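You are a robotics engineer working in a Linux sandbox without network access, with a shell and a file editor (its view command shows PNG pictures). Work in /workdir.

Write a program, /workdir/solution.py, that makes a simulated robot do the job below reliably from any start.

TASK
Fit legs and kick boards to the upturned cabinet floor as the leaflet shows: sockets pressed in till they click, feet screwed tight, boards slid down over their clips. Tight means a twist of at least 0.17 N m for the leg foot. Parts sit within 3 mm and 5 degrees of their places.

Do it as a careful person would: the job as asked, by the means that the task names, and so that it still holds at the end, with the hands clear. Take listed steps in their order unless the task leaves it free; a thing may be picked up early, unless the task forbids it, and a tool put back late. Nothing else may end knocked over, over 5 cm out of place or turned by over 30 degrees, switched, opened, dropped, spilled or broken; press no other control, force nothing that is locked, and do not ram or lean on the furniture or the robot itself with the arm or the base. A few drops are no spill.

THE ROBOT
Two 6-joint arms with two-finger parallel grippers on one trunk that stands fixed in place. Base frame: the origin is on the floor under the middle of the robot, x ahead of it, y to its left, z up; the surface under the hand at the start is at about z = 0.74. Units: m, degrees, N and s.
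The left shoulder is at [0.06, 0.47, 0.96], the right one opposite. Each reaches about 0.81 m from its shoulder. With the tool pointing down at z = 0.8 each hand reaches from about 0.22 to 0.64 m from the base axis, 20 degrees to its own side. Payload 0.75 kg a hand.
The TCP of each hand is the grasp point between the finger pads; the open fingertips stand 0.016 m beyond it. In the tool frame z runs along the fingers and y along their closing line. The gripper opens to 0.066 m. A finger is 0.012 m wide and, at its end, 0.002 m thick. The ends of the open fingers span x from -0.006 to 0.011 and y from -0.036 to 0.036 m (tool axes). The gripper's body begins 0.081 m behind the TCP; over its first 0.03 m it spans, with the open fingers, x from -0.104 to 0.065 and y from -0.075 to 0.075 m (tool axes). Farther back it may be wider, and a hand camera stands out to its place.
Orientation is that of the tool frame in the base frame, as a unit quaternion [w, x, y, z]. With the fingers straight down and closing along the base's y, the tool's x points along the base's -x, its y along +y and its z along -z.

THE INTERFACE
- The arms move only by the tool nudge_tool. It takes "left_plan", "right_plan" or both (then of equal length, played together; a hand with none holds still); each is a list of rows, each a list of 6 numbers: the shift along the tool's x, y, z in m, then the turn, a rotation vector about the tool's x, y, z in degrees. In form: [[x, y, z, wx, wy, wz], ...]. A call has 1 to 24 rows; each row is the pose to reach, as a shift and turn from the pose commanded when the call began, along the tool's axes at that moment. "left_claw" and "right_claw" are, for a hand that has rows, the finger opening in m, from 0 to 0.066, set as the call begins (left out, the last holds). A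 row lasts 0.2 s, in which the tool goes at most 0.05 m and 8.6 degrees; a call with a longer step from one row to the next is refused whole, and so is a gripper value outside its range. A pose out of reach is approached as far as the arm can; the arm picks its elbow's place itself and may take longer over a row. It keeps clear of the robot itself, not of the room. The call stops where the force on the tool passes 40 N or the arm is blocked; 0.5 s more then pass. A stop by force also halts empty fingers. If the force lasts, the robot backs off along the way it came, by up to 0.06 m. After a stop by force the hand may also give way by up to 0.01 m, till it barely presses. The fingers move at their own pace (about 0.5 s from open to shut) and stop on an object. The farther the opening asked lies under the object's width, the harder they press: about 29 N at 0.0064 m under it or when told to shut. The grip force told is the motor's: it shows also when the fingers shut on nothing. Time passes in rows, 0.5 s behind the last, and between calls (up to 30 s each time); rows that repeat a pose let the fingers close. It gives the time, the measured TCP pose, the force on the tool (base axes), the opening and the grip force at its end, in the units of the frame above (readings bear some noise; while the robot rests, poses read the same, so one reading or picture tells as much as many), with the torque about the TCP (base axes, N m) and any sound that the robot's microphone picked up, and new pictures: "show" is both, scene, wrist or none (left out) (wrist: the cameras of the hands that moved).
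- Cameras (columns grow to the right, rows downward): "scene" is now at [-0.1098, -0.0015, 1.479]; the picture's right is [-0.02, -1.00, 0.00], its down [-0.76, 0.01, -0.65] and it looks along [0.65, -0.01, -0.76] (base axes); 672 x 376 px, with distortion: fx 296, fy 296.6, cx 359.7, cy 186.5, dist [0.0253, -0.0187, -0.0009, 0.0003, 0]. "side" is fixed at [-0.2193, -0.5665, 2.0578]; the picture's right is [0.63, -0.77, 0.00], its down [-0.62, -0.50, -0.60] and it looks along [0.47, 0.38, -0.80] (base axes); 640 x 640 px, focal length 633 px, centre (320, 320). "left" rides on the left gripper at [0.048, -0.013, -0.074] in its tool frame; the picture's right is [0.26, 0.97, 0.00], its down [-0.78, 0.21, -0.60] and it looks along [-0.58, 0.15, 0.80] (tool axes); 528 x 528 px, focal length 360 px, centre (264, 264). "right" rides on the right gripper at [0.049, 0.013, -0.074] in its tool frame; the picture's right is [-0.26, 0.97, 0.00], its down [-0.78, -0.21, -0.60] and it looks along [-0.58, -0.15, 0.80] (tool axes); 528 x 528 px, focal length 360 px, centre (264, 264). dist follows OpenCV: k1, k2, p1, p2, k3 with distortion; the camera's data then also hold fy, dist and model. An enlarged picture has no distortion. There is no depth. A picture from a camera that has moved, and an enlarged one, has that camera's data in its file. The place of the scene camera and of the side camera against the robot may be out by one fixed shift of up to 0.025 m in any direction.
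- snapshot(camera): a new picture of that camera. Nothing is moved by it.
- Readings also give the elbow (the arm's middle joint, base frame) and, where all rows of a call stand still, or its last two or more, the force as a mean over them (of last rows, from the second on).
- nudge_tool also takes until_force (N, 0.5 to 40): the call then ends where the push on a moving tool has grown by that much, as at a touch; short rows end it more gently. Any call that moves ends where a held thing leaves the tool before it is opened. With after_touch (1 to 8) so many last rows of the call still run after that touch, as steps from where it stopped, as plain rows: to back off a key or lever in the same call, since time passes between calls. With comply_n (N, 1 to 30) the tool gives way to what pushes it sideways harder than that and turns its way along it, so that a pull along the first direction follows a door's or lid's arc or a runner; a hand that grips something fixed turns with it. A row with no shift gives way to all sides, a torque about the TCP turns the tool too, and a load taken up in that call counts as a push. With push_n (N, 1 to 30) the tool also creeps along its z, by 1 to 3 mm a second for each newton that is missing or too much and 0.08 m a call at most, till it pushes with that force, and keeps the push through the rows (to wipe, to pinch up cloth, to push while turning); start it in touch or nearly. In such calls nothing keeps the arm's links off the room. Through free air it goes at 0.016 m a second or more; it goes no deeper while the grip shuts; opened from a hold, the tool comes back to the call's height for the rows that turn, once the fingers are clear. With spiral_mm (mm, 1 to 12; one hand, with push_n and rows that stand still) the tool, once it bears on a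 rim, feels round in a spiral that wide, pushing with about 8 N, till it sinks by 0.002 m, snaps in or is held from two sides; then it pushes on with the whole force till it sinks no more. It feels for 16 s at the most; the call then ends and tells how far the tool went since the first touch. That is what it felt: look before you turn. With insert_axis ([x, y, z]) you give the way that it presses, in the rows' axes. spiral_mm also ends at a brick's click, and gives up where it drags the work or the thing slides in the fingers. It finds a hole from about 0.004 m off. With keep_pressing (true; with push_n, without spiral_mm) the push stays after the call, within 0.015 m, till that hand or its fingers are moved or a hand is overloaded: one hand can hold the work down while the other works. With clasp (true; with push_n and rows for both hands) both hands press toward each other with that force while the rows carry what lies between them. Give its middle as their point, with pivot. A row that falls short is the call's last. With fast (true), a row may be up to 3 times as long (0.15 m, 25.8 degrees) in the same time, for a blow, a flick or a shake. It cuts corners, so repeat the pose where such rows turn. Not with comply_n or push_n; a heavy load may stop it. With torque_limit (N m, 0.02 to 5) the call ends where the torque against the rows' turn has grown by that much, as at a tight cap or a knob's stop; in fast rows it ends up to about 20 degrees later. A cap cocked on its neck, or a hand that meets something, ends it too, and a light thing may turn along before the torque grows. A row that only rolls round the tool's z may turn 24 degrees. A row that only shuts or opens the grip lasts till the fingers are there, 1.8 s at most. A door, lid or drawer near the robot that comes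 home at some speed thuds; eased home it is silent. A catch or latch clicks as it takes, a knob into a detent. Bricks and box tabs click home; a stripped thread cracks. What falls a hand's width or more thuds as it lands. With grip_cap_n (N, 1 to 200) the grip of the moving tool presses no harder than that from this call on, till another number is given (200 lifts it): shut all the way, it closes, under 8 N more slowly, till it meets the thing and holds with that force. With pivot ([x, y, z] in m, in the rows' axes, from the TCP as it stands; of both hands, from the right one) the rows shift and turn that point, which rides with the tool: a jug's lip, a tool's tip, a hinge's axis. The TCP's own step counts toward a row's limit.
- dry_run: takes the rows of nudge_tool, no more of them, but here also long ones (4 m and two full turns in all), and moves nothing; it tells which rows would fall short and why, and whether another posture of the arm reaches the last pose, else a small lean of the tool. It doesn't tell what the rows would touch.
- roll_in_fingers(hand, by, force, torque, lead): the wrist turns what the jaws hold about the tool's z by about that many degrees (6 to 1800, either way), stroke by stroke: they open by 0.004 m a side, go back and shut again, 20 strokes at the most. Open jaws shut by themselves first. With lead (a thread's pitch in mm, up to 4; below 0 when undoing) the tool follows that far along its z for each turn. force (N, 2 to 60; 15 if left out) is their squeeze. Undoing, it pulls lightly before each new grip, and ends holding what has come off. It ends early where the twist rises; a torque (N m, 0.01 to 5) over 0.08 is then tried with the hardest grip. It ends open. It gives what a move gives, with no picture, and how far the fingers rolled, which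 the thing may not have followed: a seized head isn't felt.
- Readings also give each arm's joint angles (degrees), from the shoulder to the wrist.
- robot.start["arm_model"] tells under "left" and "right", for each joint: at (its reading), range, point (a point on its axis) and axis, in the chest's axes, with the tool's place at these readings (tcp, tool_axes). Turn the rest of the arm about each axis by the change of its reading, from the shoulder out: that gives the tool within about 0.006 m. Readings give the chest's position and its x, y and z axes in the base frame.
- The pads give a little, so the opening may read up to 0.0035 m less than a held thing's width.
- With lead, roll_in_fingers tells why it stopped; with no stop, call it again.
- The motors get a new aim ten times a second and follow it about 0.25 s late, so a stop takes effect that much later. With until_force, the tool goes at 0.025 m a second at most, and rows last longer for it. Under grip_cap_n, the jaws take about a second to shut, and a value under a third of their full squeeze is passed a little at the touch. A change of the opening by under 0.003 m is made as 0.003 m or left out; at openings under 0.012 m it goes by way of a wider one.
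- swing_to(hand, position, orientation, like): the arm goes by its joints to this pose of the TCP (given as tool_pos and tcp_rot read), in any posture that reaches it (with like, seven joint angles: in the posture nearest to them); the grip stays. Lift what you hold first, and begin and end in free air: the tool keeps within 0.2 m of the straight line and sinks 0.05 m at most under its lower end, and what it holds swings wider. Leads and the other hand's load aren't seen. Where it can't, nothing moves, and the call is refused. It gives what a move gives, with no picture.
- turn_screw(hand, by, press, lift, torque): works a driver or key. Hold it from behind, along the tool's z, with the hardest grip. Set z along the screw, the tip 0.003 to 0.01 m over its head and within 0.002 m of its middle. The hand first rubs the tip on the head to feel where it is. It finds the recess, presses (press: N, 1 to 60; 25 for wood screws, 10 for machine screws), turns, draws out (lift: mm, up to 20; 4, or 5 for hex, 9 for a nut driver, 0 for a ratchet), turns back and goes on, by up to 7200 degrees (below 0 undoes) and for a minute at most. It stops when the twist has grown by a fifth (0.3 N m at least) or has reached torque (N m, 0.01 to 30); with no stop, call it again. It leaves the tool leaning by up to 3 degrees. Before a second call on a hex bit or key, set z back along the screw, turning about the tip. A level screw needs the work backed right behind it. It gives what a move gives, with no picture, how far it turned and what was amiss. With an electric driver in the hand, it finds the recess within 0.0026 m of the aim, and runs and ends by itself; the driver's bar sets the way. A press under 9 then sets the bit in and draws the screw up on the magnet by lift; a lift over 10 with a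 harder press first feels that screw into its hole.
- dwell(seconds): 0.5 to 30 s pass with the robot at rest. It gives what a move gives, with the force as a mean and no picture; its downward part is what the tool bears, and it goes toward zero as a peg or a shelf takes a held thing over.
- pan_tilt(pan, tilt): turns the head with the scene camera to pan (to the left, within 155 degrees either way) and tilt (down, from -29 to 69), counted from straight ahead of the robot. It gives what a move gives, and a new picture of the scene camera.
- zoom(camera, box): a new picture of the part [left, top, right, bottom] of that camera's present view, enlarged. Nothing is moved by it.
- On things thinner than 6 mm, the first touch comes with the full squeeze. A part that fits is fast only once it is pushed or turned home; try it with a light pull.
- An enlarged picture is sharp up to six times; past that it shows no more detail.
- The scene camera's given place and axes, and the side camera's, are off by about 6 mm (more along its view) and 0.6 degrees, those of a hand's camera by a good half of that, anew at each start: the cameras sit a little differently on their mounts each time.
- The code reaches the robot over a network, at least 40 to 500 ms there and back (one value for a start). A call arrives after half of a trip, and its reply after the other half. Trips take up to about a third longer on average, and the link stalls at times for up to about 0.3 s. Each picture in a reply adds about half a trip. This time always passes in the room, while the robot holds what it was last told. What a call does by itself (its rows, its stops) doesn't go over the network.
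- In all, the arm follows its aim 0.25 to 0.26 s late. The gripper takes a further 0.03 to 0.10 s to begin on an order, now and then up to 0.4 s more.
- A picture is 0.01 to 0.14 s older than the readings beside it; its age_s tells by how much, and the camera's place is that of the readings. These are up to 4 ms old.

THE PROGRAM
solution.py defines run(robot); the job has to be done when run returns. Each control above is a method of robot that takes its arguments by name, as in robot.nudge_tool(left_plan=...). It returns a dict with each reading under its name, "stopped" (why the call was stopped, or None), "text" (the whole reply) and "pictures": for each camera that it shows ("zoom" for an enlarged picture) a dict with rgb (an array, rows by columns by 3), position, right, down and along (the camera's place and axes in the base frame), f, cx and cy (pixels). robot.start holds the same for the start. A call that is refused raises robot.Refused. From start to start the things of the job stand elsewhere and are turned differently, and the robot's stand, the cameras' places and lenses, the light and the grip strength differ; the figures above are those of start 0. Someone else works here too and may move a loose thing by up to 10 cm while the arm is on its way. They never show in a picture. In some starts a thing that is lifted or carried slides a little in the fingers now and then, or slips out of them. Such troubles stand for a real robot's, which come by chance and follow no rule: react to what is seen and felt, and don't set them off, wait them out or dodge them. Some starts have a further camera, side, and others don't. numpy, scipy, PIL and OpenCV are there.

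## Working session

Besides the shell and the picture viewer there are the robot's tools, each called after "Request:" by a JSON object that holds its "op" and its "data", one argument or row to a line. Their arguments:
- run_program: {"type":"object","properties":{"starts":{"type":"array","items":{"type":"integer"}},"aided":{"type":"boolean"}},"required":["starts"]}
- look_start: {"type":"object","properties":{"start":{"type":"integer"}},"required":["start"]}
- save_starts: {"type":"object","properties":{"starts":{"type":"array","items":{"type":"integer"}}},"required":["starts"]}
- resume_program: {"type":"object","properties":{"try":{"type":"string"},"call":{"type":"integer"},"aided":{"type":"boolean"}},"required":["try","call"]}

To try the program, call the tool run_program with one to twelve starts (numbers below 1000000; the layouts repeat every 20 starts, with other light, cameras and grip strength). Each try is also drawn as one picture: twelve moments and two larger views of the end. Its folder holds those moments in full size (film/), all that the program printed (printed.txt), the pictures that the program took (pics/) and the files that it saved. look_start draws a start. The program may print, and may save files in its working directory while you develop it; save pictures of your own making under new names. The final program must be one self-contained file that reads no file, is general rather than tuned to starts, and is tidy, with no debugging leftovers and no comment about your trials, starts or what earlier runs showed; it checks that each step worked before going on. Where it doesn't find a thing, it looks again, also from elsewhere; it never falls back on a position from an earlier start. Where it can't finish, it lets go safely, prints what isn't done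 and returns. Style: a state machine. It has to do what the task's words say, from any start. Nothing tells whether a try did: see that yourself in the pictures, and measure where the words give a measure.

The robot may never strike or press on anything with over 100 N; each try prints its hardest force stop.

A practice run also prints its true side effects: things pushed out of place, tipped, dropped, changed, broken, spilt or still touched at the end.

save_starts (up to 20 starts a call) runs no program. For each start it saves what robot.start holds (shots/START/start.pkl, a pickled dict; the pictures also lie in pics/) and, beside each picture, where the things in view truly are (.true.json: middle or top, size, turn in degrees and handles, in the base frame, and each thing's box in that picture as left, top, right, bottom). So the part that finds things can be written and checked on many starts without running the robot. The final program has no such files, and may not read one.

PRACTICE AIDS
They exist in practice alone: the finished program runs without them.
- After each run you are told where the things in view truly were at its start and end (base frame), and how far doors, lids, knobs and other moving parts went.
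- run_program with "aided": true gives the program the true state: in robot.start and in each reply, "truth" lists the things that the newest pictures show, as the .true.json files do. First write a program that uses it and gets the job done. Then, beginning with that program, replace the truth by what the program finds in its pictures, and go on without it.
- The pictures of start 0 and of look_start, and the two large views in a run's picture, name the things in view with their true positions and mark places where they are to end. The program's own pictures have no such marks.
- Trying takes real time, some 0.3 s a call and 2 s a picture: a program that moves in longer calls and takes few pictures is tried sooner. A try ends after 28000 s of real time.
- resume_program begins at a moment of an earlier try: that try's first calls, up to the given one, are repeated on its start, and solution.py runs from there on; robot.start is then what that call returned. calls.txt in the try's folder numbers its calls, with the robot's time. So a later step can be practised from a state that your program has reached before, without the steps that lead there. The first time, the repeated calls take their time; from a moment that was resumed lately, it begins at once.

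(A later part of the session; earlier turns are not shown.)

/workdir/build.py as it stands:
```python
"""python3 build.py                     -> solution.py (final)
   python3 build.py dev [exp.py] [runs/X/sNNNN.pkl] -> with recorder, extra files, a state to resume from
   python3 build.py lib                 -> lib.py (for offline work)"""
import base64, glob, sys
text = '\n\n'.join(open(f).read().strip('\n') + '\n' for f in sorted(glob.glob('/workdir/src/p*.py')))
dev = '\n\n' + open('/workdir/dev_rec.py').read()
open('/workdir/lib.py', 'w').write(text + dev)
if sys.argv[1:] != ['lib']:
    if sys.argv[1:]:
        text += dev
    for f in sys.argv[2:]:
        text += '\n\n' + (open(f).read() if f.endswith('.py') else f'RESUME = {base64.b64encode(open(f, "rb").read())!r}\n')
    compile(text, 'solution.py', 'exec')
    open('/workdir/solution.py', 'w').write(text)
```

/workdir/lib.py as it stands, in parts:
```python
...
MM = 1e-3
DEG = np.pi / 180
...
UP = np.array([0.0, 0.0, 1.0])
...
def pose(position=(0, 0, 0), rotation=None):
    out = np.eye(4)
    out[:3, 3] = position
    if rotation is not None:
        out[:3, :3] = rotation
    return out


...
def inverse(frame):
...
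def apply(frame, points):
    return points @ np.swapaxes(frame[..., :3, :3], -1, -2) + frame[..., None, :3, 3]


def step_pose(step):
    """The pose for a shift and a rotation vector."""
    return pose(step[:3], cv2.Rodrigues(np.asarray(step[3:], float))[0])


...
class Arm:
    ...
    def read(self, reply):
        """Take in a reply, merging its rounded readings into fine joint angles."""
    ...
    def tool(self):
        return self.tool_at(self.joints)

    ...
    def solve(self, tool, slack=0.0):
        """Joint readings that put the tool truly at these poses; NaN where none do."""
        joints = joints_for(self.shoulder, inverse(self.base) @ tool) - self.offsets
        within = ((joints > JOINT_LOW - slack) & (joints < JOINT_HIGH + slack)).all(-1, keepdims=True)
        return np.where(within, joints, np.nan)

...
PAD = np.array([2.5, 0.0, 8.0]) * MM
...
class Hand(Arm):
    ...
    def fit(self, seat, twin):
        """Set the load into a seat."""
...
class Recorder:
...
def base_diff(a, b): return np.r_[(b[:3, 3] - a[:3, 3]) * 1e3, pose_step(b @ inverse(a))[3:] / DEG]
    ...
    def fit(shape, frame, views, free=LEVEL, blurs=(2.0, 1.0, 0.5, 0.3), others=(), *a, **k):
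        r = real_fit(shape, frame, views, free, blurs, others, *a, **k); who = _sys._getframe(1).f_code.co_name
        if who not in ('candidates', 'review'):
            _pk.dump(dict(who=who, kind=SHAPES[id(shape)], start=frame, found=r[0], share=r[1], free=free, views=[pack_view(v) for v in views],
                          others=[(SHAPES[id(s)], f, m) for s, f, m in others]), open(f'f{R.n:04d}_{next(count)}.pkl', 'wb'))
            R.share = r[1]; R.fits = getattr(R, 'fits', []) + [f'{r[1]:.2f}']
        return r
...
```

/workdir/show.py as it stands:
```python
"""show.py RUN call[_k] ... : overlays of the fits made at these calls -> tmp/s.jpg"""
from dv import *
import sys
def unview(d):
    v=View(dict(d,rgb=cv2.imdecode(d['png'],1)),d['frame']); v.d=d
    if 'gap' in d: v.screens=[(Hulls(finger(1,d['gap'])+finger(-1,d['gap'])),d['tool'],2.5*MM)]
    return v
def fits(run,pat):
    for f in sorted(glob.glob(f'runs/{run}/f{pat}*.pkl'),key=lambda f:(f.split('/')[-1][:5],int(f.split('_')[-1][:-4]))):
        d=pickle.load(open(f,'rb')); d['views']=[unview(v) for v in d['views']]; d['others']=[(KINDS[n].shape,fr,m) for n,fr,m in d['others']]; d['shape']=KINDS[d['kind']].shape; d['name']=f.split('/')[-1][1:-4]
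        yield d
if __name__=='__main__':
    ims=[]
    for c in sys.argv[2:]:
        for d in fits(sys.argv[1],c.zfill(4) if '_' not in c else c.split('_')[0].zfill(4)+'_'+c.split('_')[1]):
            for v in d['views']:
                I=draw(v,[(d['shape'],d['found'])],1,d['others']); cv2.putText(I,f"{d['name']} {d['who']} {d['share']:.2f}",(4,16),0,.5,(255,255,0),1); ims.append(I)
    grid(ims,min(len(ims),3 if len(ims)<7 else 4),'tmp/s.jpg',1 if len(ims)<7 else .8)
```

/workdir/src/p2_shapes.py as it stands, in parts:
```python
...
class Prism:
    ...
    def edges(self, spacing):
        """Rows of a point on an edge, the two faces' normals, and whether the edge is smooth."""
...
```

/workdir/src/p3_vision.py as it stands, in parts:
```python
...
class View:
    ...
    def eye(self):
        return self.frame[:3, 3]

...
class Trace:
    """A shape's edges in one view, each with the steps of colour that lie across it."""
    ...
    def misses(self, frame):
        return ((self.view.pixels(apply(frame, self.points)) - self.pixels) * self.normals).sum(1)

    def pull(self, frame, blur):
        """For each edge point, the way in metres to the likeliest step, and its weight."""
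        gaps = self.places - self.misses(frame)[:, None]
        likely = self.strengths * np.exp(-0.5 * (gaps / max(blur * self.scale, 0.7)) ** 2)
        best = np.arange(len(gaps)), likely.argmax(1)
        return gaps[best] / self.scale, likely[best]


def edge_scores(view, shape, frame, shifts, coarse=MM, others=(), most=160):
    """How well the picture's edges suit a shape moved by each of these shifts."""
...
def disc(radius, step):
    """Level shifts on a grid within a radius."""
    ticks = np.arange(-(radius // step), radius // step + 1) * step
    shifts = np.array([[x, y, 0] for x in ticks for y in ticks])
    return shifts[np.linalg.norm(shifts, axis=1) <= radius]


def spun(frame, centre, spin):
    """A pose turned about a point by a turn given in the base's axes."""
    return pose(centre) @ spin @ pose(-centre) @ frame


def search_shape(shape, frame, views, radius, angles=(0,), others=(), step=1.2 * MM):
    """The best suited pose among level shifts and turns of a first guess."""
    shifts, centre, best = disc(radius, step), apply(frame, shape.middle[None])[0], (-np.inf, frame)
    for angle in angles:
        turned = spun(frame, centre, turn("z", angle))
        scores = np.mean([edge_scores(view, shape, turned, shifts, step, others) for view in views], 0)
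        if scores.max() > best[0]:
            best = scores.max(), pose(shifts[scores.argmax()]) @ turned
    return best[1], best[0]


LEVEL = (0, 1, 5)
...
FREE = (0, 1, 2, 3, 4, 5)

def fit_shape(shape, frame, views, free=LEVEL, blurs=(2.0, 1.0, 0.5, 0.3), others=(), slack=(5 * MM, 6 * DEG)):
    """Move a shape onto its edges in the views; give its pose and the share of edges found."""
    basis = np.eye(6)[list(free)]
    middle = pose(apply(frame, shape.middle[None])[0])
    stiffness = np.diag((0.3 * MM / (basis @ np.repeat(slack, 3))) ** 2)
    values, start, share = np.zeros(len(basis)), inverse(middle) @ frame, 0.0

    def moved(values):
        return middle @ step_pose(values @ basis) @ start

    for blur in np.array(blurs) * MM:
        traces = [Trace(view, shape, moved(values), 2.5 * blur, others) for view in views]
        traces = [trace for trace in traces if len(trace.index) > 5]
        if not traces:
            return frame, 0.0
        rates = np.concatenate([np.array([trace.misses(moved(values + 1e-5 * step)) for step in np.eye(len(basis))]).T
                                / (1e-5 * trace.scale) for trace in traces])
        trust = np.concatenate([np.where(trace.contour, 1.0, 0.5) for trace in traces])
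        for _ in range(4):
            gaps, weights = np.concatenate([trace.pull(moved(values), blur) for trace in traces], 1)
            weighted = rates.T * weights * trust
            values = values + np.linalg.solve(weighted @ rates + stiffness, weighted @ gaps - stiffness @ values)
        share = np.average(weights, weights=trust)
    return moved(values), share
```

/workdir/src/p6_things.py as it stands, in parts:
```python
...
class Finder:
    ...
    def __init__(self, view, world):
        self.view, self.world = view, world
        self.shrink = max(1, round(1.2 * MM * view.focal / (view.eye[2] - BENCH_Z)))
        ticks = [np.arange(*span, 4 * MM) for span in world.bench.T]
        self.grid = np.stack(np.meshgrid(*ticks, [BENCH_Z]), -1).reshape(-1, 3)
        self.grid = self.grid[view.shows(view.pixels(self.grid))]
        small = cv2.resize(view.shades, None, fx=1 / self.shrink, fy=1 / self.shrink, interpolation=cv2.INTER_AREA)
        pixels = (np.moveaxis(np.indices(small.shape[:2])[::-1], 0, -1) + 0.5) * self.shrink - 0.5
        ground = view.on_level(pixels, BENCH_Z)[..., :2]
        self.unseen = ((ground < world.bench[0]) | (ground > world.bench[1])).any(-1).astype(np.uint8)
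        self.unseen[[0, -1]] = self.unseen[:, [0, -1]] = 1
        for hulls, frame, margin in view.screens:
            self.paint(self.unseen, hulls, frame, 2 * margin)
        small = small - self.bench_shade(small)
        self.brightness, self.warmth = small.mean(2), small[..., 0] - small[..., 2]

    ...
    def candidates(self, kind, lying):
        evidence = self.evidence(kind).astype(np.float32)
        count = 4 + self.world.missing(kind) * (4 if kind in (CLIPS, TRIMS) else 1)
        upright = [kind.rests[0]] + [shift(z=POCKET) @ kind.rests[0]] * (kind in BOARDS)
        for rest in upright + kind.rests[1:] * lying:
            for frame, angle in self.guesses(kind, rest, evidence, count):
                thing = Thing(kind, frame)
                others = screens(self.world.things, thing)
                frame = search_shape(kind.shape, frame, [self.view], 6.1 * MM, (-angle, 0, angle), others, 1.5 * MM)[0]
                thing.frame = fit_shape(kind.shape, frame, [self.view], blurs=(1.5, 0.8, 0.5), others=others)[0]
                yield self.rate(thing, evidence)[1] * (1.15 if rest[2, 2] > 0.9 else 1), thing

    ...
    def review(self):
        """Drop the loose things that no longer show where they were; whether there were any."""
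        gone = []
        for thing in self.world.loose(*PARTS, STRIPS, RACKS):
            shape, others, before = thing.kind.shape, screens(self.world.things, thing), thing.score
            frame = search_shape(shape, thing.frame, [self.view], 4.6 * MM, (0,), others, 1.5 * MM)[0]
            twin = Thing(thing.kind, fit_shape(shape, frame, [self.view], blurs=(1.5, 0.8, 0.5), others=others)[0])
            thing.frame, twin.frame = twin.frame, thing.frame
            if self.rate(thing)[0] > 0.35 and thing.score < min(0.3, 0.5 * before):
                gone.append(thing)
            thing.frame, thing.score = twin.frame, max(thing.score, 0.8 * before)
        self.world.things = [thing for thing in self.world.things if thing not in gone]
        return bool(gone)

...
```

View /workdir/tmp/s.jpg

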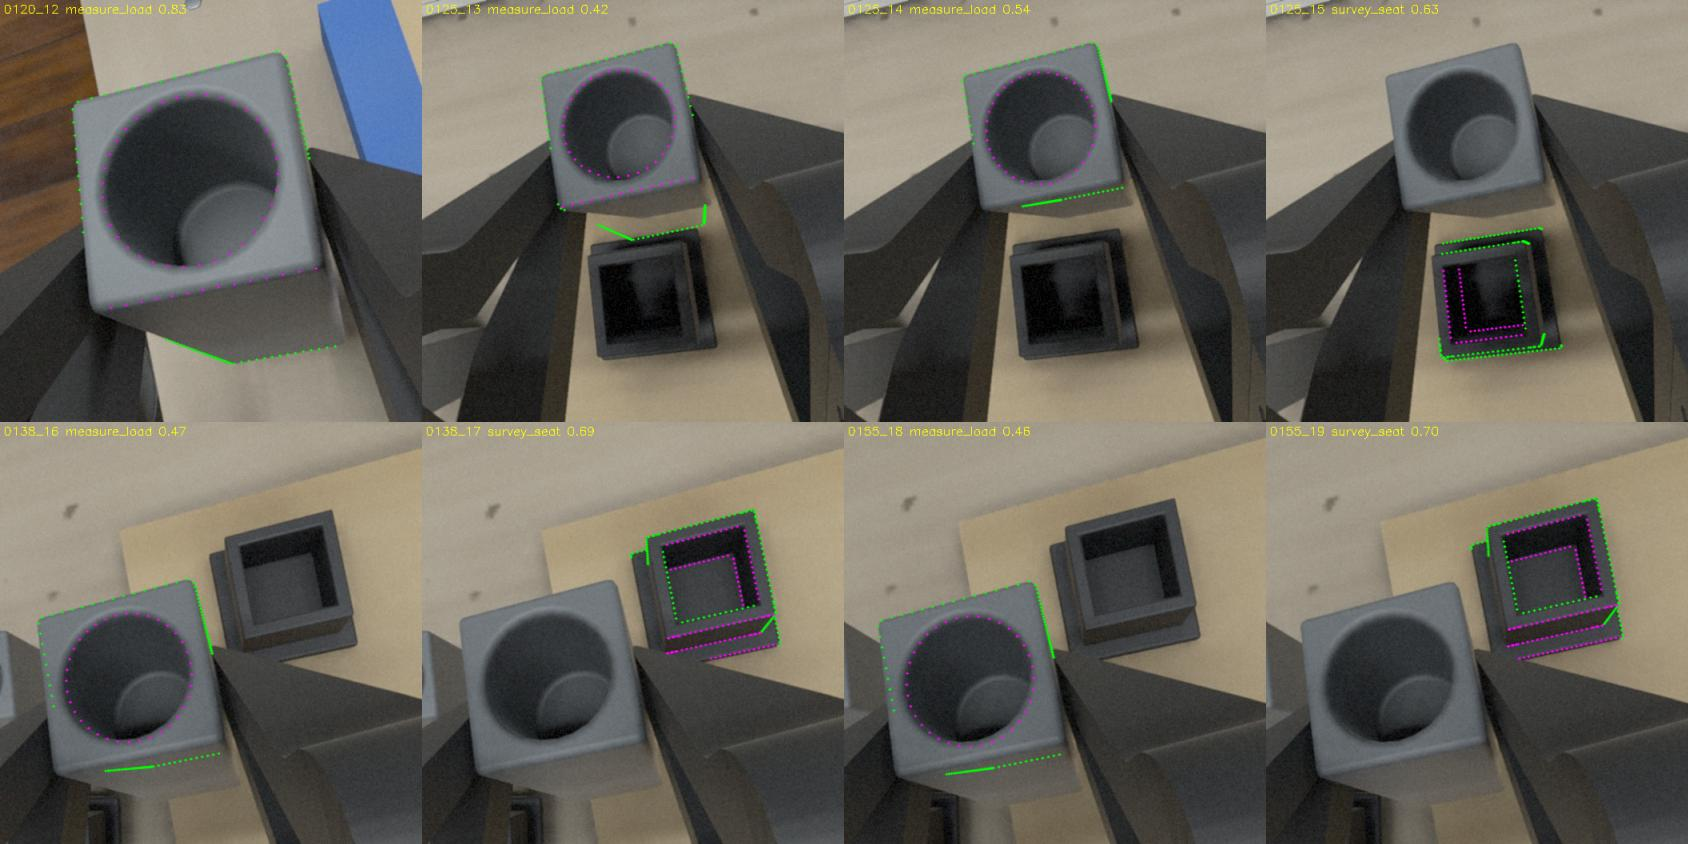

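```bash
cd /workdir; ls runs; grep -h "in hand" runs/0*/o.txt | awk '{print}' | python3 -c "
import sys,re
for l in sys.stdin:
    v=[float(x) for x in re.findall(r'-?\d+\.?\d*',l.split('in hand')[1].split('gap')[0])]
    if max(map(abs,v))>2.5: print(l.strip())
"
```

```text
002_start0
003_start0
004_start0
004_start20
004_start8
005_start0
006_start0
006_start1
006_start2
006_start20
007_start0
008_start0
009_start0
010_start0
011_start0
011_start3
012_start0
013_start0
014_start0
015_start0
016_start0
016_start1
016_start2
016_start3
016_start4
016_start5
016_start6
016_start7
016_start8
016_start9
017_start10
017_start11
017_start12
017_start13
017_start14
017_start15
017_start16
017_start17
017_start18
017_start19
018_start0
019_start0
020_start0
020_start1
020_start3
021_start0
021_start4
021_start9
022_start0
023_start0
024_start0
025_start0
025_start2
025_start3
026_start0
026_start2
026_start3
[72]   in hand [ 0.3  -0.09  5.94  0.17 -0.62 -0.29] gap 40.0 0.69
[99]   in hand [-0.15 -0.37  6.35  1.17 -0.19  0.66] gap 40.0 0.65
[185]   in hand [-3.99 -1.27  1.07  7.48 -0.49  4.72] gap 42.1 0.75
[74]   in hand [ 2.43  0.38  5.21 -0.93 -1.12  0.02] gap 39.9 0.52
[124]   in hand [ 0.87  0.28  6.83 -1.02 -1.69 -0.27] gap 39.7 0.66
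[196]   in hand [-3.23  0.58 -0.14  0.15 -0.36  0.25] gap 40.0 0.76
[443]   in hand [-2.75  0.76  1.08  0.21 -0.41  0.04] gap 36.5 0.79
[469]   in hand [-0.11 -0.    2.37  0.23 -4.22  0.33] gap 36.5 0.76
[494]   in hand [ 1.49 -0.18 -0.7  -0.18  1.81  3.1 ] gap 47.0 0.61
[497]   in hand [-0.28  0.09  4.31 -0.36 -0.51 -4.36] gap 47.0 0.64
[491]   in hand [-0.09 -0.17 -0.99 -0.21  1.47  4.52] gap 47.2 0.62
[494]   in hand [-0.31  0.55  3.35 -1.05 -0.35 -5.28] gap 47.0 0.62
[72]   in hand [ 1.47 -0.05  3.93  0.21  0.97 -0.31] gap 40.0 0.66
[86]   in hand [ 1.43  0.01  2.57 -0.04 -0.9  -0.06] gap 39.8 0.64
[92]   in hand [-1.96 -0.07  3.33 -0.02  0.51  0.65] gap 29.0 0.88
[117]   in hand [ 1.91  0.23 -1.2  -0.54  1.77  2.85] gap 47.0 0.58
[120]   in hand [-0.13 -0.15  4.91  0.04 -0.32 -4.19] gap 47.0 0.62
[126]   in hand [ 2.25 -0.09  3.31  0.09  0.6  -0.63] gap 46.8 0.53
[125]   in hand [ 7.63 -0.17 10.74  0.54 11.05 -0.5 ] gap 29.0 0.42 0.54
[138]   in hand [-0.19  0.15  2.67 -0.11 -0.3  -0.13] gap 29.0 0.47
```

```bash
cd /workdir; grep -A200 sweep runs/026_start0/o.txt | cut -c1-170 | grep -v back | head -40; echo; grep -A200 sweep runs/026_start2/o.txt | grep -v back | cut -c1-170 | sed -n '1,8p;28,80p'
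```

```text
[133] sweep right 340 4.999999999999992 [[  52.   43.   60.   -3.   71. -163.]
 [  52.   56.   37.   -1.   91.    5.]
 [  52.   43.   60.   -1.   70.  170.]]
[137]     free [ 0.3 -0.6 -0.7 -0.2  0.   0.4] [-1.  1.  2.]
[138] stroke 0 total 0 [ 0.11  0.15 17.2 ] 0.66
[142]    turned cap 4 [-0.9 -1.  -3.5 -0.4  0.4  0.2] lag [ 0.1 -0.4  0.3 -0.3 -0.4  0.5] F [ 2.  1. -0.] M [ 0.09 -0.05  0.04] gap 48.2 3.6
[147]   floor [-0.03  0.02  0.  ] 0.66 0.70
[148] stroke 1 total 335 [ 0.28  0.08 14.66] 0.69
[152]    turned cap 4 [ 0.1  0.3 -2.4 -0.   0.3  0.2] lag [ 0.1 -0.6  0.5 -0.3 -0.1  0.4] F [ 4.  4. -0.] M [0.05 0.03 0.03] gap 48.2 3.1
[157] stroke 2 total 670 [ 0.09  0.17 11.43] 0.71
[161]    turned cap 4 [-0.3  0.7  1.8  0.  -0.1  0.5] lag [-0.1 -0.3  0.4  0.  -0.2  0.4] F [2. 2. 0.] M [ 0.   -0.08  0.01] gap 48.2 3.6
[166] stroke 3 total 1005 [-0.09  0.37  8.83] 0.61
[170]    turned cap 4 [0.5 0.4 1.8 0.2 0.1 0.3] lag [ 0.  -0.4  0.6 -0.3 -0.3  0.6] F [2. 3. 1.] M [-0.04  0.09  0.04] gap 47.7 5.3
[175] stroke 4 total 1340 [0.51 0.21 5.98] 0.64
[179]    turned cap 4 [-0.1  0.2 -0.6 -0.1  0.3  0.4] lag [-0.1 -0.8  0.8 -0.2 -0.6  0.6] F [4. 5. 0.] M [-0.02  0.02  0.14] gap 48.4 3.1
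[184]   floor [0.08 0.02 0.  ] 0.69 0.71 0.61 0.64 0.68
[185] stroke 5 total 1675 [0.74 0.16 5.54] 0.67
[186]    turned cap 6 [-1.8 -0.3  2.1  0.1  0.1  0.5] lag [-0.2  0.5 -0.7 -0.1  0.2  0.5] F [-4. -4. -2.] M [0.   0.02 0.14] gap 48.4 4.9
[188] stroke 6 total 2010 [0.59 0.05 5.04] 0.65
[189]    turned cap 9 [-1.1  0.2  4.1  0.2  0.1  0.9] lag [-0.1  0.5 -0.3 -0.2 -0.1  1. ] F [-2. -4. -1.] M [0.02 0.02 0.34] gap 48.1 9.0
[191] stroke 7 total 2345 [ 0.33 -0.14  5.03] 0.67
[192]    turned cap 13 [-1.5  0.5  2.1 -0.1  0.2  1.1] lag [-0.2  0.1 -0.1 -0.1 -0.2  1.1] F [-2. -3. -1.] M [-0.08  0.05  0.38] gap 48.1 11.9
[194] stroke 8 total 2680 [-0.25  0.19  5.11] 0.68
[195]    turned cap 20 [-7.2  3.3  1.5  0.1  0.5  1.8] lag [-0.7  0.3 -0.7 -0.5  0.   1.4] F [-4. -4. -3.] M [0.04 0.06 0.54] gap 47.3 15.7
[197]   floor [  7.05  -8.81 -10.96] 0.67 0.65 0.67 0.68 0.69
[203]   floor [ 0.02 -0.03  0.02] 0.82
[203] END t=443 real=617/572

[138] sweep right 110 45.00000000000001 [[ 33.  61.  38.  42.  64. -79.]
 [ 45.  43.  71. -10.  20.   8.]
 [ 55.  62.  35. -45.  67.  73.]]
[141]     free [-2.3  3.5 -0.2  0.1  0.   0.1] [1. 0. 1.]
[142] stroke 0 total 0 [-0.18 -2.14 16.39] 0.56
[144]    turned cap 4 [-0.3 -0.8 -1.7  0.1  0.2 -0. ] lag [ 0.3  1.3 -1.1  0.2  0.6  0. ] F [-4. -8. -0.] M [0.04 0.05 0.08] gap 48.0 3.1
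[147]   floor [-0.    0.08  0.  ] 0.56 0.84
[148] stroke 1 total 105 [ 0.06 -1.88 15.64] 0.60
[195] stroke 10 total 1050 [ -4.68 -11.38   9.45] 0.40
[197]    turned cap 4 [ 0.8 -1.  -4.  -0.4 -0.   0.2] lag [ 0.1  1.7 -1.5  0.2  0.8  0. ] F [-4. -7.  0.] M [ 0.02 -0.05  0.1 ] gap 48.0 2.6
[200] stroke 11 total 1155 [ -3.72 -12.86   9.17] 0.38
[202]    turned cap 4 [ 3.  -0.2 -0.3 -0.4 -0.3 -0. ] lag [ 0.1  0.9  0.7  0.  -0.2  0.9] F [-4. -6.  3.] M [ 0.05 -0.08  0.07] gap 48.4 5.1
[205] stroke 12 total 1260 [ -4.67 -10.78   8.37] 0.40
[207]    turned cap 4 [ 2.7 -0.6 -2.9 -0.4 -0.1 -0.1] lag [ 0.1  0.8  0.5  0.  -0.1  0.7] F [-5. -7.  3.] M [ 0.05 -0.05  0.12] gap 48.0 2.5
[210]   floor [ 0.01 -0.01 -0.  ] 0.39 0.40 0.38 0.40 0.84
[211] stroke 13 total 1365 [ -4.32 -12.83   7.86] 0.33
[213]    turned cap 4 [ 3.2 -0.6 -0.2 -0.3 -0.3  0.2] lag [ 0.1  1.5 -0.3  0.2  0.4  0.6] F [-5. -6.  4.] M [ 0.   -0.06  0.15] gap 48.4 3.7
[216] stroke 14 total 1470 [ -4.68 -11.97   6.84] 0.34
[218]    turned cap 4 [ 4.  -4.1 -6.7 -1.   0.3 -0.1] lag [ 0.4  0.8 -0.1 -0.1 -0.   1. ] F [-4. -7. -0.] M [ 0.   -0.01  0.15] gap 46.0 1.2
[221] stroke 15 total 1575 [ -3.88 -10.71   6.49] 0.33
[223]    turned cap 4 [ 3.8 -4.6 -7.1 -0.9  0.3 -0.1] lag [ 0.4  1.2 -0.9  0.   0.5  0.7] F [-4. -8. -0.] M [-0.02 -0.05  0.11] gap 45.2 1.9
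[226] stroke 16 total 1680 [ -4.03 -11.26   6.52] 0.36
[227]    turned cap 6 [-0.2  0.6 -6.4 -0.6 -0.   0.3] lag [-0.1 -0.6  0.2  0.2  0.  -0. ] F [ 6.  5. -1.] M [0.01 0.03 0.13] gap 46.4 3.8
[229]   floor [ 0.  0. -0.] 0.33 0.34 0.33 0.36 0.84
[230] stroke 17 total 1785 [-3.95 -9.88  6.03] 0.34
[231]    turned cap 6 [ 1.1  1.3 -3.7 -0.3 -0.1  0.6] lag [ 0.1 -0.7  0.9 -0.1 -0.5  0.4] F [6. 4. 0.] M [0.   0.06 0.2 ] gap 48.0 3.5
[233] stroke 18 total 1890 [-3.65 -8.33  5.6 ] 0.33
[234]    turned cap 6 [ 0.5  0.3 -3.8 -0.1 -0.3  0.5] lag [ 0.1 -0.4  0.2 -0.8  0.1  1.1] F [3. 3. 1.] M [0.02 0.03 0.23] gap 47.6 6.0
[236] stroke 19 total 1995 [ 0.87 -6.76  5.09] 0.44
[237]    turned cap 6 [ 0.9  0.5 -1.9 -0.3 -0.4  0.3] lag [ 0.1 -0.3  0.4  0.2 -0.1  0.1] F [2. 2. 1.] M [ 0.03 -0.05  0.03] gap 47.6 4.8
[239] stroke 20 total 2100 [ 0.57 -5.1   5.13] 0.43
[240]    turned cap 9 [ 1.9  2.9 -0.6  0.1 -0.4  0.6] lag [ 0.2 -0.6  1.1 -0.4 -0.5  0.8] F [ 5.  4. -0.] M [-0.01  0.08  0.22] gap 47.6 6.4
[242]   floor [-0.   -0.01 -0.  ] 0.34 0.33 0.44 0.43 0.83
[243] stroke 21 total 2205 [-0.2  -1.66  4.4 ] 0.56
[244]    turned cap 9 [ 0.7  2.  -2.9 -0.1 -0.6  0.4] lag [ 0.  -0.5  0.3 -0.4  0.3  0.8] F [7. 6. 0.] M [ 0.01 -0.03  0.19] gap 46.0 9.1
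[246] stroke 22 total 2310 [-0.06 -1.52  4.44] 0.55
[247]    turned cap 13 [ 0.2  2.8 -0.8 -0.2 -1.   0.7] lag [-0.1 -0.3  0.4 -0.1  0.2  1. ] F [8. 6. 0.] M [-0.03 -0.1   0.37] gap 46.8 12.3
[249] stroke 23 total 2415 [-0.09 -1.68  5.16] 0.56
[250]    turned cap 13 [ 1.2  4.   1.9  0.1 -1.1  0.6] lag [-0.1 -0.2  0.5 -0.1  0.3  0.7] F [7. 6. 0.] M [-0.02 -0.09  0.45] gap 46.8 11.8
[252] stroke 24 total 2520 [ 0.43 -6.73  5.21] 0.44
[253]    turned cap 20 [ 1.4  2.2 -1.6 -0.3 -1.   0.8] lag [ 0.1 -0.5  0.7  0.1 -0.1  0.9] F [8. 5. 0.] M [ 0.02 -0.05  0.56] gap 46.4 16.5
[255]   floor [-2.74 -3.06 -0.98] 0.56 0.55 0.56 0.44 0.84
[260]   floor [ 0.04  0.01 -0.  ] 0.81
[260] END t=512 real=747/710
```

```bash
cd /workdir; cat zd.py; echo ------; cat zb.py; echo -----; cat det.py; echo ----; cat plan.py; cat par.sh
```

```text
from zb import *
from scipy.optimize import minimize
mk={'socket':(lambda p:Shape([box(p[0],p[0],(11,p[1]))]+tube(p[2],p[3],(p[1],p[4]))+[rod(3.5,(0,11),16*x,16*y,8) for x,y,_ in CORNERS],p[5]),[27,16,15.7,20.6,40,1.1]),
'post':(lambda p:Shape([box(p[0],p[0],(0,p[1]))],p[2],[(p[3],0,0,p[1])]),[15,80,.9,11.4]),
'clip':(lambda p:Shape(tube(p[0],p[1],(0,p[2]))+[box((p[1],p[3]),4,(3,11)),box((p[3],p[4]),p[5],(0,p[2]))],p[6],spacing=1.5),[15.7,19,14,32.5,35,10,.7]),
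'foot':(lambda p:Shape([rod(10,(0,26)),rod(p[0],(26,p[1]))],.5,[(p[2],0,0,p[1])]),[24.1,38,18.1])}
for name,(make,p0) in mk.items():
    ds=[d for d in D if d['kind']==name][:14]
    def score(p,ret=False):
        shape=make(p); sh=[];zs=[]
        for d in ds:
            f=d['found'].copy(); z=f[2,3]*1e3; nom=min((740,758) if d['who']=='sight' else (747,763),key=lambda n:abs(n-z-1))
            if ret: zs.append(fit_shape(shape,f,d['views'],FREE if d['who']!='sight' and name=='post' else UPRIGHT,(.8,.5,.3,.2),d['others'])[0][2,3]*1e3-nom); continue
            eye=d['views'][0].eye; top=apply(f,np.array([[0,0,shape.high[2]]]))[0]; f[:3,3]+=(top-eye)*(nom*MM-f[2,3])/(top-eye)[2]
            sh.append(fit_shape(shape,f,d['views'],(0,1,3,4,5) if d['who']!='sight' and name=='post' else LEVEL,(.4,.2),d['others'])[1])
        return (np.median(zs),np.std(zs)) if ret else np.mean(sh)
    p=np.array(p0,float); best=score(p); print(name,p,round(best,3))
    for step in (.3,.15,.15):
        for k in range(len(p)):
            for s in (-step,step):
                while True:
                    q=p.copy(); q[k]+=s; v=score(q)
                    if v>best+.001: p,best=q,v
                    else: break
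    print('   ',p,round(best,3),np.round(score(p,True),2),flush=True)
------
from show import *
import lib, sys
rows={}
def collect():
    out=[]
    for run in ('021_start0','021_start4','021_start9','022_start0','025_start0','025_start2','025_start3','024_start0','023_start0'):
        last={}
        for d in fits(run,''):
            if d['who'] in('sight','survey_seat') and d['share']>.5: last[d['name'][:4],d['who']]=d
        out+=last.values()
    return out
D=collect()
def test(tag):
    rows={}
    for d in D:
        shape=KINDS[d['kind']].shape; f=d['found']
        f,sh=fit_shape(shape,f,d['views'],FREE if d['who']!='sight' and d['kind']=='post' else UPRIGHT,(.8,.5,.3,.2),d['others'])
        z=f[2,3]*1e3; nom=min((740,758,747,763),key=lambda n:abs(n-z-1)) 
        if d['who']=='sight': nom=min((740,758),key=lambda n:abs(n-z))
        rows.setdefault((d['kind'],d['who']),[]).append((z-nom,sh))
    print(tag)
    for k,r in sorted(rows.items()): r=np.array(r); print('  ',k,len(r),f'{np.median(r[:,0]):.2f} +- {r[:,0].std():.2f} share {r[:,1].mean():.2f}')
if __name__=='__main__':
    test('log')
    for d in D:
        for v in d['views']:
            g=cv2.GaussianBlur(v.rgb.astype(np.float32),(0,0),.7); v.shades=g/ (cv2.GaussianBlur(g,(0,0),12).mean(2,keepdims=True)*0+70)
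    test('linear')
-----
from dv import *
import sys,time
def mosaic(V,c):
    lens=dict(rgb=np.zeros((800,2300,3),np.uint8),f=1000.,cx=1150.,cy=430.); m=View(lens,c['whole'])
    K=lambda v:np.array([[v.focal,0,v.centre[0]],[0,v.focal,v.centre[1]],[0,0,1]])
    for v in V:
        if v.tag=='tile': cv2.warpPerspective(v.rgb,K(m)@m.frame[:3,:3].T@v.frame[:3,:3]@np.linalg.inv(K(v)),(2300,800),m.rgb,cv2.INTER_LINEAR,cv2.BORDER_TRANSPARENT)
    return m
def survey(s):
    V,c=L(s); m=mosaic(V,c); W=World(c['floor']); F=Finder(m,W); F.complete()
    return W,m,F
KINDS={k.name:k for k in PARTS+(STRIPS,RACKS,PANELS,CARDS)}
def world(s,c):
    T=pickle.load(open(f'/workdir/tmp/world{s}.pkl','rb')); W=World(c['floor']); W.things+=[Thing(KINDS[n],f) for n,f in T[1:]]; return W
if __name__=='__main__':
  for s in map(int,sys.argv[1:]):
    t0=time.time(); W,m,F=survey(s); T=truth(s); out=[]
    for th in W.things[2:]:
        same=[true_pose(t)[1] for t in T if KIND[t['name']][0] is th.kind.shape]; e=''
        if same and th.kind is not FEET:
            d,a=min(((np.linalg.norm(apply(f,th.kind.shape.middle[None])[0]-th.middle)/MM,min(gap(f@w,th.frame)[1] for w in th.kind.twins)/DEG) for f in same))
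            if d>11 or a>4: e=f'!!{d:.0f}mm{a:.0f}d'
        if e or th.score<.58 or th.frame[2,2]<.99: out.append(f'{th.kind.name[:2]}{th.score*100:.0f}{e}'+('' if th.frame[2,2]>.99 else 'L'))
    print(s,f'{time.time()-t0:.0f}s',' '.join(out),'MISSING',[k.name for k in PARTS+(STRIPS,RACKS) if W.missing(k)],flush=True)
    cv2.imwrite(f'tmp/det{s}.jpg',draw(m,[(t.kind.shape,t.frame) for t in W.things])[...,::-1])
    pickle.dump([(t.kind.name,t.frame) for t in W.things],open(f'tmp/world{s}.pkl','wb'))
----
from det import *
class Fake:
    start=pickle.load(open('/workdir/shots/0/start.pkl','rb'))
def arms_of(c):
    out=[]
    for d in c['arms']:
        a=Arm(Fake,d['side']); a.__dict__.update(d); out.append(a)
    return out
def job(s):
    V,c=L(s); W=world(s,c); arms=arms_of(c); t0=time.time(); out=[]; n=0
    for step in STEPS:
        for seat in step:
            note=''
            for tries in range(4):
                R=Routes(W,arms,seat); loose=[t for t in W.all(seat.kind) if t.seat is None]
                p=R.best_pick(loose)
                if p is None: note+=' FAIL'+('(seat)' if R.values.min()>=NEVER else str([tuple((t.middle[:2]*1e3).astype(int).tolist()) for t in loose])); th=loose[0]; break
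                th=p.thing; grips=R.twins[:,None]@R.grips; g=grips.reshape(-1,4,4); g=g[np.abs(g-p.grip).sum((1,2)).argmin()]; skew=gap(g,p.grip)[1]/DEG
                if skew>1: g=min((turn_@p.grip for turn_ in [inverse(th.frame)@spun(th.frame,th.middle,turn('z',k)) for k in(-12,12,-22,22,-32,32)]),key=lambda x:np.abs(grips.reshape(-1,4,4)-x).sum((1,2)).min())
                W.held=[th]; k=np.abs(grips-g).sum((2,3)).min(0).argmin(); fit=R.fitting_costs(p.arm,g[None],np.array([p.width])).min() if R.extra[k]<1 and skew<1 else NEVER
                cost,spot=R.set_down(p.arm,g,p.width,(th,)); W.held=[]; n+=1
                tl=tilt_of(th.frame@p.grip)
                if fit<=cost:
                    if note or p.cost>5: note+=f' {p.arm.side[0]}{tl:.0f}>{fit:.0f}'
                    break
                note+=f' {p.arm.side[0]}{tl:.0f}{"s" if skew>1 else ""}c{p.cost:.0f}'; th.frame=spot
            th.frame=W.floor@seat.frame; th.seat=seat
            if note: out.append(f'{seat.kind.name[:2]}{step.index(seat)}:{note}')
    print(s,f'{time.time()-t0:.0f}s n={n}',' |'.join(out),flush=True)
if __name__=='__main__':
    for s in map(int,sys.argv[1:]): job(s)
#!/bin/bash
# par.sh script.py args... : runs the script on two halves of the args
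export OMP_NUM_THREADS=1 OPENBLAS_NUM_THREADS=1
s=$1; shift; a=(); b=(); i=0
for x in "$@"; do if (( i % 2 )); then b+=($x); else a+=($x); fi; i=$((i+1)); done
python3 $s "${a[@]}" > tmp/o1 2>&1 & python3 $s "${b[@]}" > tmp/o2 2>&1; wait; cat tmp/o1 tmp/o2
```

```bash
cd /workdir; cp -r src tmp/src_ctx5; python3 - <<'E'
import re
p='src/p3_vision.py'; s=open(p).read()
a=s.index('def search_shape'); b=s.index('LEVEL = ')
s=s[:a]+'''def likely_poses(shape, view, frames, shifts, others=(), step=1.2 * MM):
    """Distinct poses from among these, each moved by each shift, the best suited first."""
    scores = np.array([edge_scores(view, shape, frame, shifts, step, others) for frame in frames])
    corners = apply(np.array(frames), shape.corners[::1 + len(shape.corners) // 8])
    while scores.max() > -np.inf:
        which, where = np.unravel_index(scores.argmax(), scores.shape)
        yield pose(shifts[where]) @ frames[which]
        moves = (corners - corners[which])[:, None] + (shifts - shifts[where])[:, None]
        scores[(moves ** 2).sum(-1).max(-1) < (3 * step) ** 2] = -np.inf


def turned(shape, frame, angles, axis=UP):
    """A pose turned about the shape's middle by each of these angles in degrees."""
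    centre = apply(frame, shape.middle[None])[0]
    return [spun(frame, centre, step_pose(np.r_[0, 0, 0, axis * angle * DEG])) for angle in angles]


def search_shape(shape, frame, view, radius, angles=(0,), others=(), step=1.2 * MM):
    """The best suited pose among level shifts and turns of a first guess."""
    return next(likely_poses(shape, view, turned(shape, frame, angles), disc(radius, step), others, step))


'''+s[b:]
a=s.index('def fit_shape')
s=s[:a]+'''def fit_shape(shape, frame, view, free=LEVEL, blurs=(1.5, 0.8, 0.5, 0.3), others=(), slack=(5 * MM, 6 * DEG)):
    """Move a shape onto its edges in a view; give its pose and the share of edges found."""
    basis = np.eye(6)[list(free)]
    middle = pose(apply(frame, shape.middle[None])[0])
    stiffness = np.diag((0.3 * MM / (basis @ np.repeat(slack, 3))) ** 2)
    values, start, share = np.zeros(len(basis)), inverse(middle) @ frame, 0.0

    def moved(values):
        return middle @ step_pose(values @ basis) @ start

    for blur in np.array(blurs) * MM:
        trace = Trace(view, shape, moved(values), 2.5 * blur, others)
        if len(trace.index) < 6:
            return frame, 0.0
        rates = np.array([trace.misses(moved(values + 1e-5 * step)) for step in np.eye(len(basis))]).T / (1e-5 * trace.scale)
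        trust = np.where(trace.contour, 1.0, 0.5)
        for _ in range(4):
            gaps, weights = trace.pull(moved(values), blur)
            weighted = rates.T * weights * trust
            values = values + np.linalg.solve(weighted @ rates + stiffness, weighted @ gaps - stiffness @ values)
        share = np.average(weights, weights=trust)
    return moved(values), share


def locate(shape, view, frames, shifts, free, others=(), tries=3, **options):
    """Fit a shape from its likeliest poses; give the best pose and its share of edges."""
    guesses = itertools.islice(likely_poses(shape, view, frames, shifts, others), tries)
    return max((fit_shape(shape, guess, view, free, others=others, **options) for guess in guesses), key=lambda fit: fit[1])
'''
open(p,'w').write(s)
p='src/p6_things.py'; s=open(p).read()
s=s.replace("search_shape(kind.shape, frame, [self.view], 6.1 * MM, (-angle, 0, angle), others, 1.5 * MM)[0]","search_shape(kind.shape, frame, self.view, 6.1 * MM, (-angle, 0, angle), others, 1.5 * MM)")
s=s.replace("search_shape(shape, thing.frame, [self.view], 4.6 * MM, (0,), others, 1.5 * MM)[0]","search_shape(shape, thing.frame, self.view, 4.6 * MM, (0,), others, 1.5 * MM)")
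s=s.replace("[self.view]","self.view")
open(p,'w').write(s)
E
python3 build.py lib
cat > ih.py <<'E'
"""in-hand search test on recorded pictures"""
from show import *
import sys,time
def inhand(shape,view,tool,frame):
    shifts=disc(13*MM,1.2*MM)[:,[0,2,1]]@tool[:3,:3].T
    near=np.linalg.norm(shifts,axis=1)<3*MM
    fine=dict(blurs=(1.5,1,.5,.3,.2))
    best=locate(shape,view,[frame],shifts,FREE,tries=3,**fine)
    if best[1]<.55:
        pad=apply(tool,PAD[None])[0]
        frames=[spun(frame,pad,step_pose(np.r_[0,0,0,tool[:3,1]*a*DEG])) for a in np.arange(-24,25,3)]
        other=locate(shape,view,frames,shifts,FREE,tries=5,**fine)
        if other[1]>best[1]+.05: best=other
    return best
rng=np.random.default_rng(1)
for run in sys.argv[1:]:
    last={}
    for d in fits(run,''):
        if d['who']=='measure_load': last[d['name'][:4]]=d
    for d in last.values():
        v=d['views'][0]; tool=v.d['tool']; out=[]; t=time.time()
        for k in range(3):
            f=d['found']; pad=apply(tool,PAD[None])[0]
            if k: f=pose(UP*rng.uniform(0,9)*MM)@pose(tool[:3,0]*rng.normal()*1.5*MM)@spun(f,pad,step_pose(np.r_[0,0,0,tool[:3,1]*rng.normal()*(1 if k==1 else 8)*DEG]))
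            g,sh=inhand(d['shape'],v,tool,f); e=base_diff(d['found'],g); tip=np.linalg.norm(e[:3]); a=np.linalg.norm(e[3:5] if d['kind']=='foot' else e[3:])
            out.append((tip,a,sh))
        out=np.array(out)
        if out[:,0].max()>.7 or out[:,1].max()>1 or d['share']<.55: print(run,d['name'],d['kind'],f"{d['share']:.2f}",out.round(2).tolist(),f'{time.time()-t:.1f}s',flush=True)
    print(run,len(last))
E
./par.sh ih.py 026_start3 026_start2 022_start0 021_start4 021_start9 025_start0
```

```text
026_start3 0125_14 post 0.54 [[7.77, 5.94, 0.84], [7.77, 5.94, 0.83], [13.34, 8.94, 0.75]] 0.2s
026_start3 0138_16 post 0.47 [[4.91, 2.65, 0.67], [4.91, 2.67, 0.67], [13.08, 8.94, 0.68]] 0.1s
026_start3 0155_18 post 0.46 [[5.66, 2.16, 0.64], [14.66, 9.6, 0.72], [3.82, 0.87, 0.69]] 0.1s
026_start3 0170_20 post 0.47 [[5.25, 2.09, 0.68], [0.84, 0.64, 0.63], [14.7, 10.45, 0.68]] 0.1s
026_start3 0194_25 foot 0.64 [[0.59, 0.91, 0.68], [0.58, 0.89, 0.69], [0.84, 1.23, 0.7]] 0.1s
026_start3 10
022_start0 0313_0 post 0.77 [[1.1, 0.92, 0.76], [1.09, 0.91, 0.76], [1.09, 0.9, 0.76]] 0.1s
022_start0 0336_8 clip 0.80 [[1.41, 0.2, 0.8], [1.41, 0.2, 0.8], [1.41, 0.2, 0.8]] 0.1s
022_start0 0338_9 clip 0.83 [[1.29, 0.26, 0.83], [1.29, 0.26, 0.83], [1.29, 0.26, 0.83]] 0.2s
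022_start0 0364_17 clip 0.83 [[1.32, 0.16, 0.83], [1.32, 0.16, 0.83], [1.32, 0.16, 0.83]] 0.1s
022_start0 0367_18 clip 0.83 [[1.28, 0.16, 0.83], [1.28, 0.15, 0.83], [1.28, 0.15, 0.83]] 0.1s
022_start0 0391_26 clip 0.87 [[1.52, 0.08, 0.82], [1.52, 0.08, 0.82], [1.53, 0.09, 0.82]] 0.1s
022_start0 0394_27 clip 0.86 [[1.55, 0.1, 0.81], [1.55, 0.1, 0.81], [1.55, 0.09, 0.81]] 0.1s
022_start0 0414_34 clip 0.80 [[1.39, 0.2, 0.78], [1.38, 0.2, 0.78], [1.38, 0.2, 0.78]] 0.1s
022_start0 0417_35 clip 0.72 [[1.27, 0.33, 0.68], [1.27, 0.33, 0.68], [1.27, 0.32, 0.68]] 0.1s
022_start0 0443_43 clip 0.79 [[1.26, 0.09, 0.8], [1.23, 0.09, 0.81], [1.27, 0.08, 0.81]] 0.1s
022_start0 0446_44 clip 0.79 [[1.32, 0.07, 0.81], [1.34, 0.05, 0.81], [2.71, 5.72, 0.6]] 0.1s
022_start0 0466_51 clip 0.78 [[1.32, 0.16, 0.77], [1.33, 0.16, 0.77], [1.33, 0.16, 0.77]] 0.1s
022_start0 0469_52 clip 0.76 [[1.35, 0.28, 0.77], [1.34, 0.28, 0.77], [1.34, 0.3, 0.77]] 0.1s
022_start0 13
021_start9 0073_2 socket 0.72 [[0.27, 1.07, 0.75], [0.27, 1.08, 0.75], [0.27, 1.07, 0.75]] 0.1s
021_start9 0075_3 socket 0.73 [[0.37, 1.07, 0.78], [0.36, 1.07, 0.78], [0.36, 1.07, 0.78]] 0.2s
021_start9 0103_9 socket 0.72 [[0.77, 0.16, 0.75], [0.77, 0.16, 0.75], [0.77, 0.16, 0.75]] 0.1s
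021_start9 0122_13 socket 0.64 [[0.43, 1.15, 0.72], [0.43, 1.15, 0.72], [0.43, 1.14, 0.72]] 0.1s
021_start9 0124_14 socket 0.66 [[0.59, 1.25, 0.75], [0.59, 1.25, 0.75], [0.59, 1.25, 0.75]] 0.1s
021_start9 0154_19 socket 0.72 [[0.84, 1.05, 0.73], [0.84, 1.04, 0.73], [3.02, 8.88, 0.57]] 0.1s
021_start9 0156_20 socket 0.72 [[0.73, 0.52, 0.72], [0.73, 0.52, 0.72], [0.73, 0.52, 0.72]] 0.2s
021_start9 0196_27 socket 0.76 [[0.8, 0.19, 0.79], [0.8, 0.19, 0.79], [0.8, 0.18, 0.79]] 0.1s
021_start9 0199_28 socket 0.73 [[0.87, 0.2, 0.78], [0.86, 0.2, 0.78], [5.88, 12.34, 0.58]] 0.1s
021_start9 0221_32 socket 0.66 [[0.75, 0.41, 0.81], [0.75, 0.36, 0.81], [0.75, 0.36, 0.81]] 0.2s
021_start9 0224_33 socket 0.66 [[0.88, 0.53, 0.71], [0.88, 0.54, 0.71], [0.88, 0.51, 0.71]] 0.2s
021_start9 0240_35 socket 0.67 [[0.83, 0.81, 0.7], [0.83, 0.82, 0.7], [0.83, 0.82, 0.7]] 0.1s
021_start9 0267_40 post 0.71 [[0.91, 0.53, 0.75], [0.91, 0.52, 0.75], [0.91, 0.53, 0.75]] 0.1s
021_start9 0269_41 post 0.81 [[0.93, 0.76, 0.77], [0.93, 0.76, 0.77], [0.93, 0.76, 0.77]] 0.1s
021_start9 0292_46 post 0.77 [[1.12, 0.44, 0.8], [1.12, 0.44, 0.8], [1.11, 0.44, 0.79]] 0.1s
021_start9 0295_47 post 0.78 [[1.05, 0.56, 0.8], [1.06, 0.53, 0.8], [1.04, 0.56, 0.8]] 0.1s
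021_start9 0314_51 post 0.75 [[0.97, 0.63, 0.78], [0.97, 0.63, 0.78], [1.28, 0.92, 0.79]] 0.1s
021_start9 0316_52 post 0.65 [[0.88, 0.62, 0.61], [0.87, 0.62, 0.61], [0.86, 0.64, 0.61]] 0.1s
021_start9 19
Traceback (most recent call last):
  File "/workdir/ih.py", line 18, in <module>
    for d in fits(run,''):
             ~~~~^^^^^^^^
  File "/workdir/show.py", line 9, in fits
    for f in sorted(glob.glob(f'runs/{run}/f{pat}*.pkl'),key=lambda f:(f.split('/')[-1][:5],int(f.split('_')[-1][:-4]))):
             ~~~~~~^^^^^^^^^^^^^^^^^^^^^^^^^^^^^^^^^^^^^^^^^^^^^^^^^^^^^^^^^^^^^^^^^^^^^^^^^^^^^^^^^^^^^^^^^^^^^^^^^^^^^
  File "/workdir/show.py", line 9, in <lambda>
    for f in sorted(glob.glob(f'runs/{run}/f{pat}*.pkl'),key=lambda f:(f.split('/')[-1][:5],int(f.split('_')[-1][:-4]))):
                                                                                            ~~~^^^^^^^^^^^^^^^^^^^^^^^
ValueError: invalid literal for int() with base 10: 'start2/foot0138'
```

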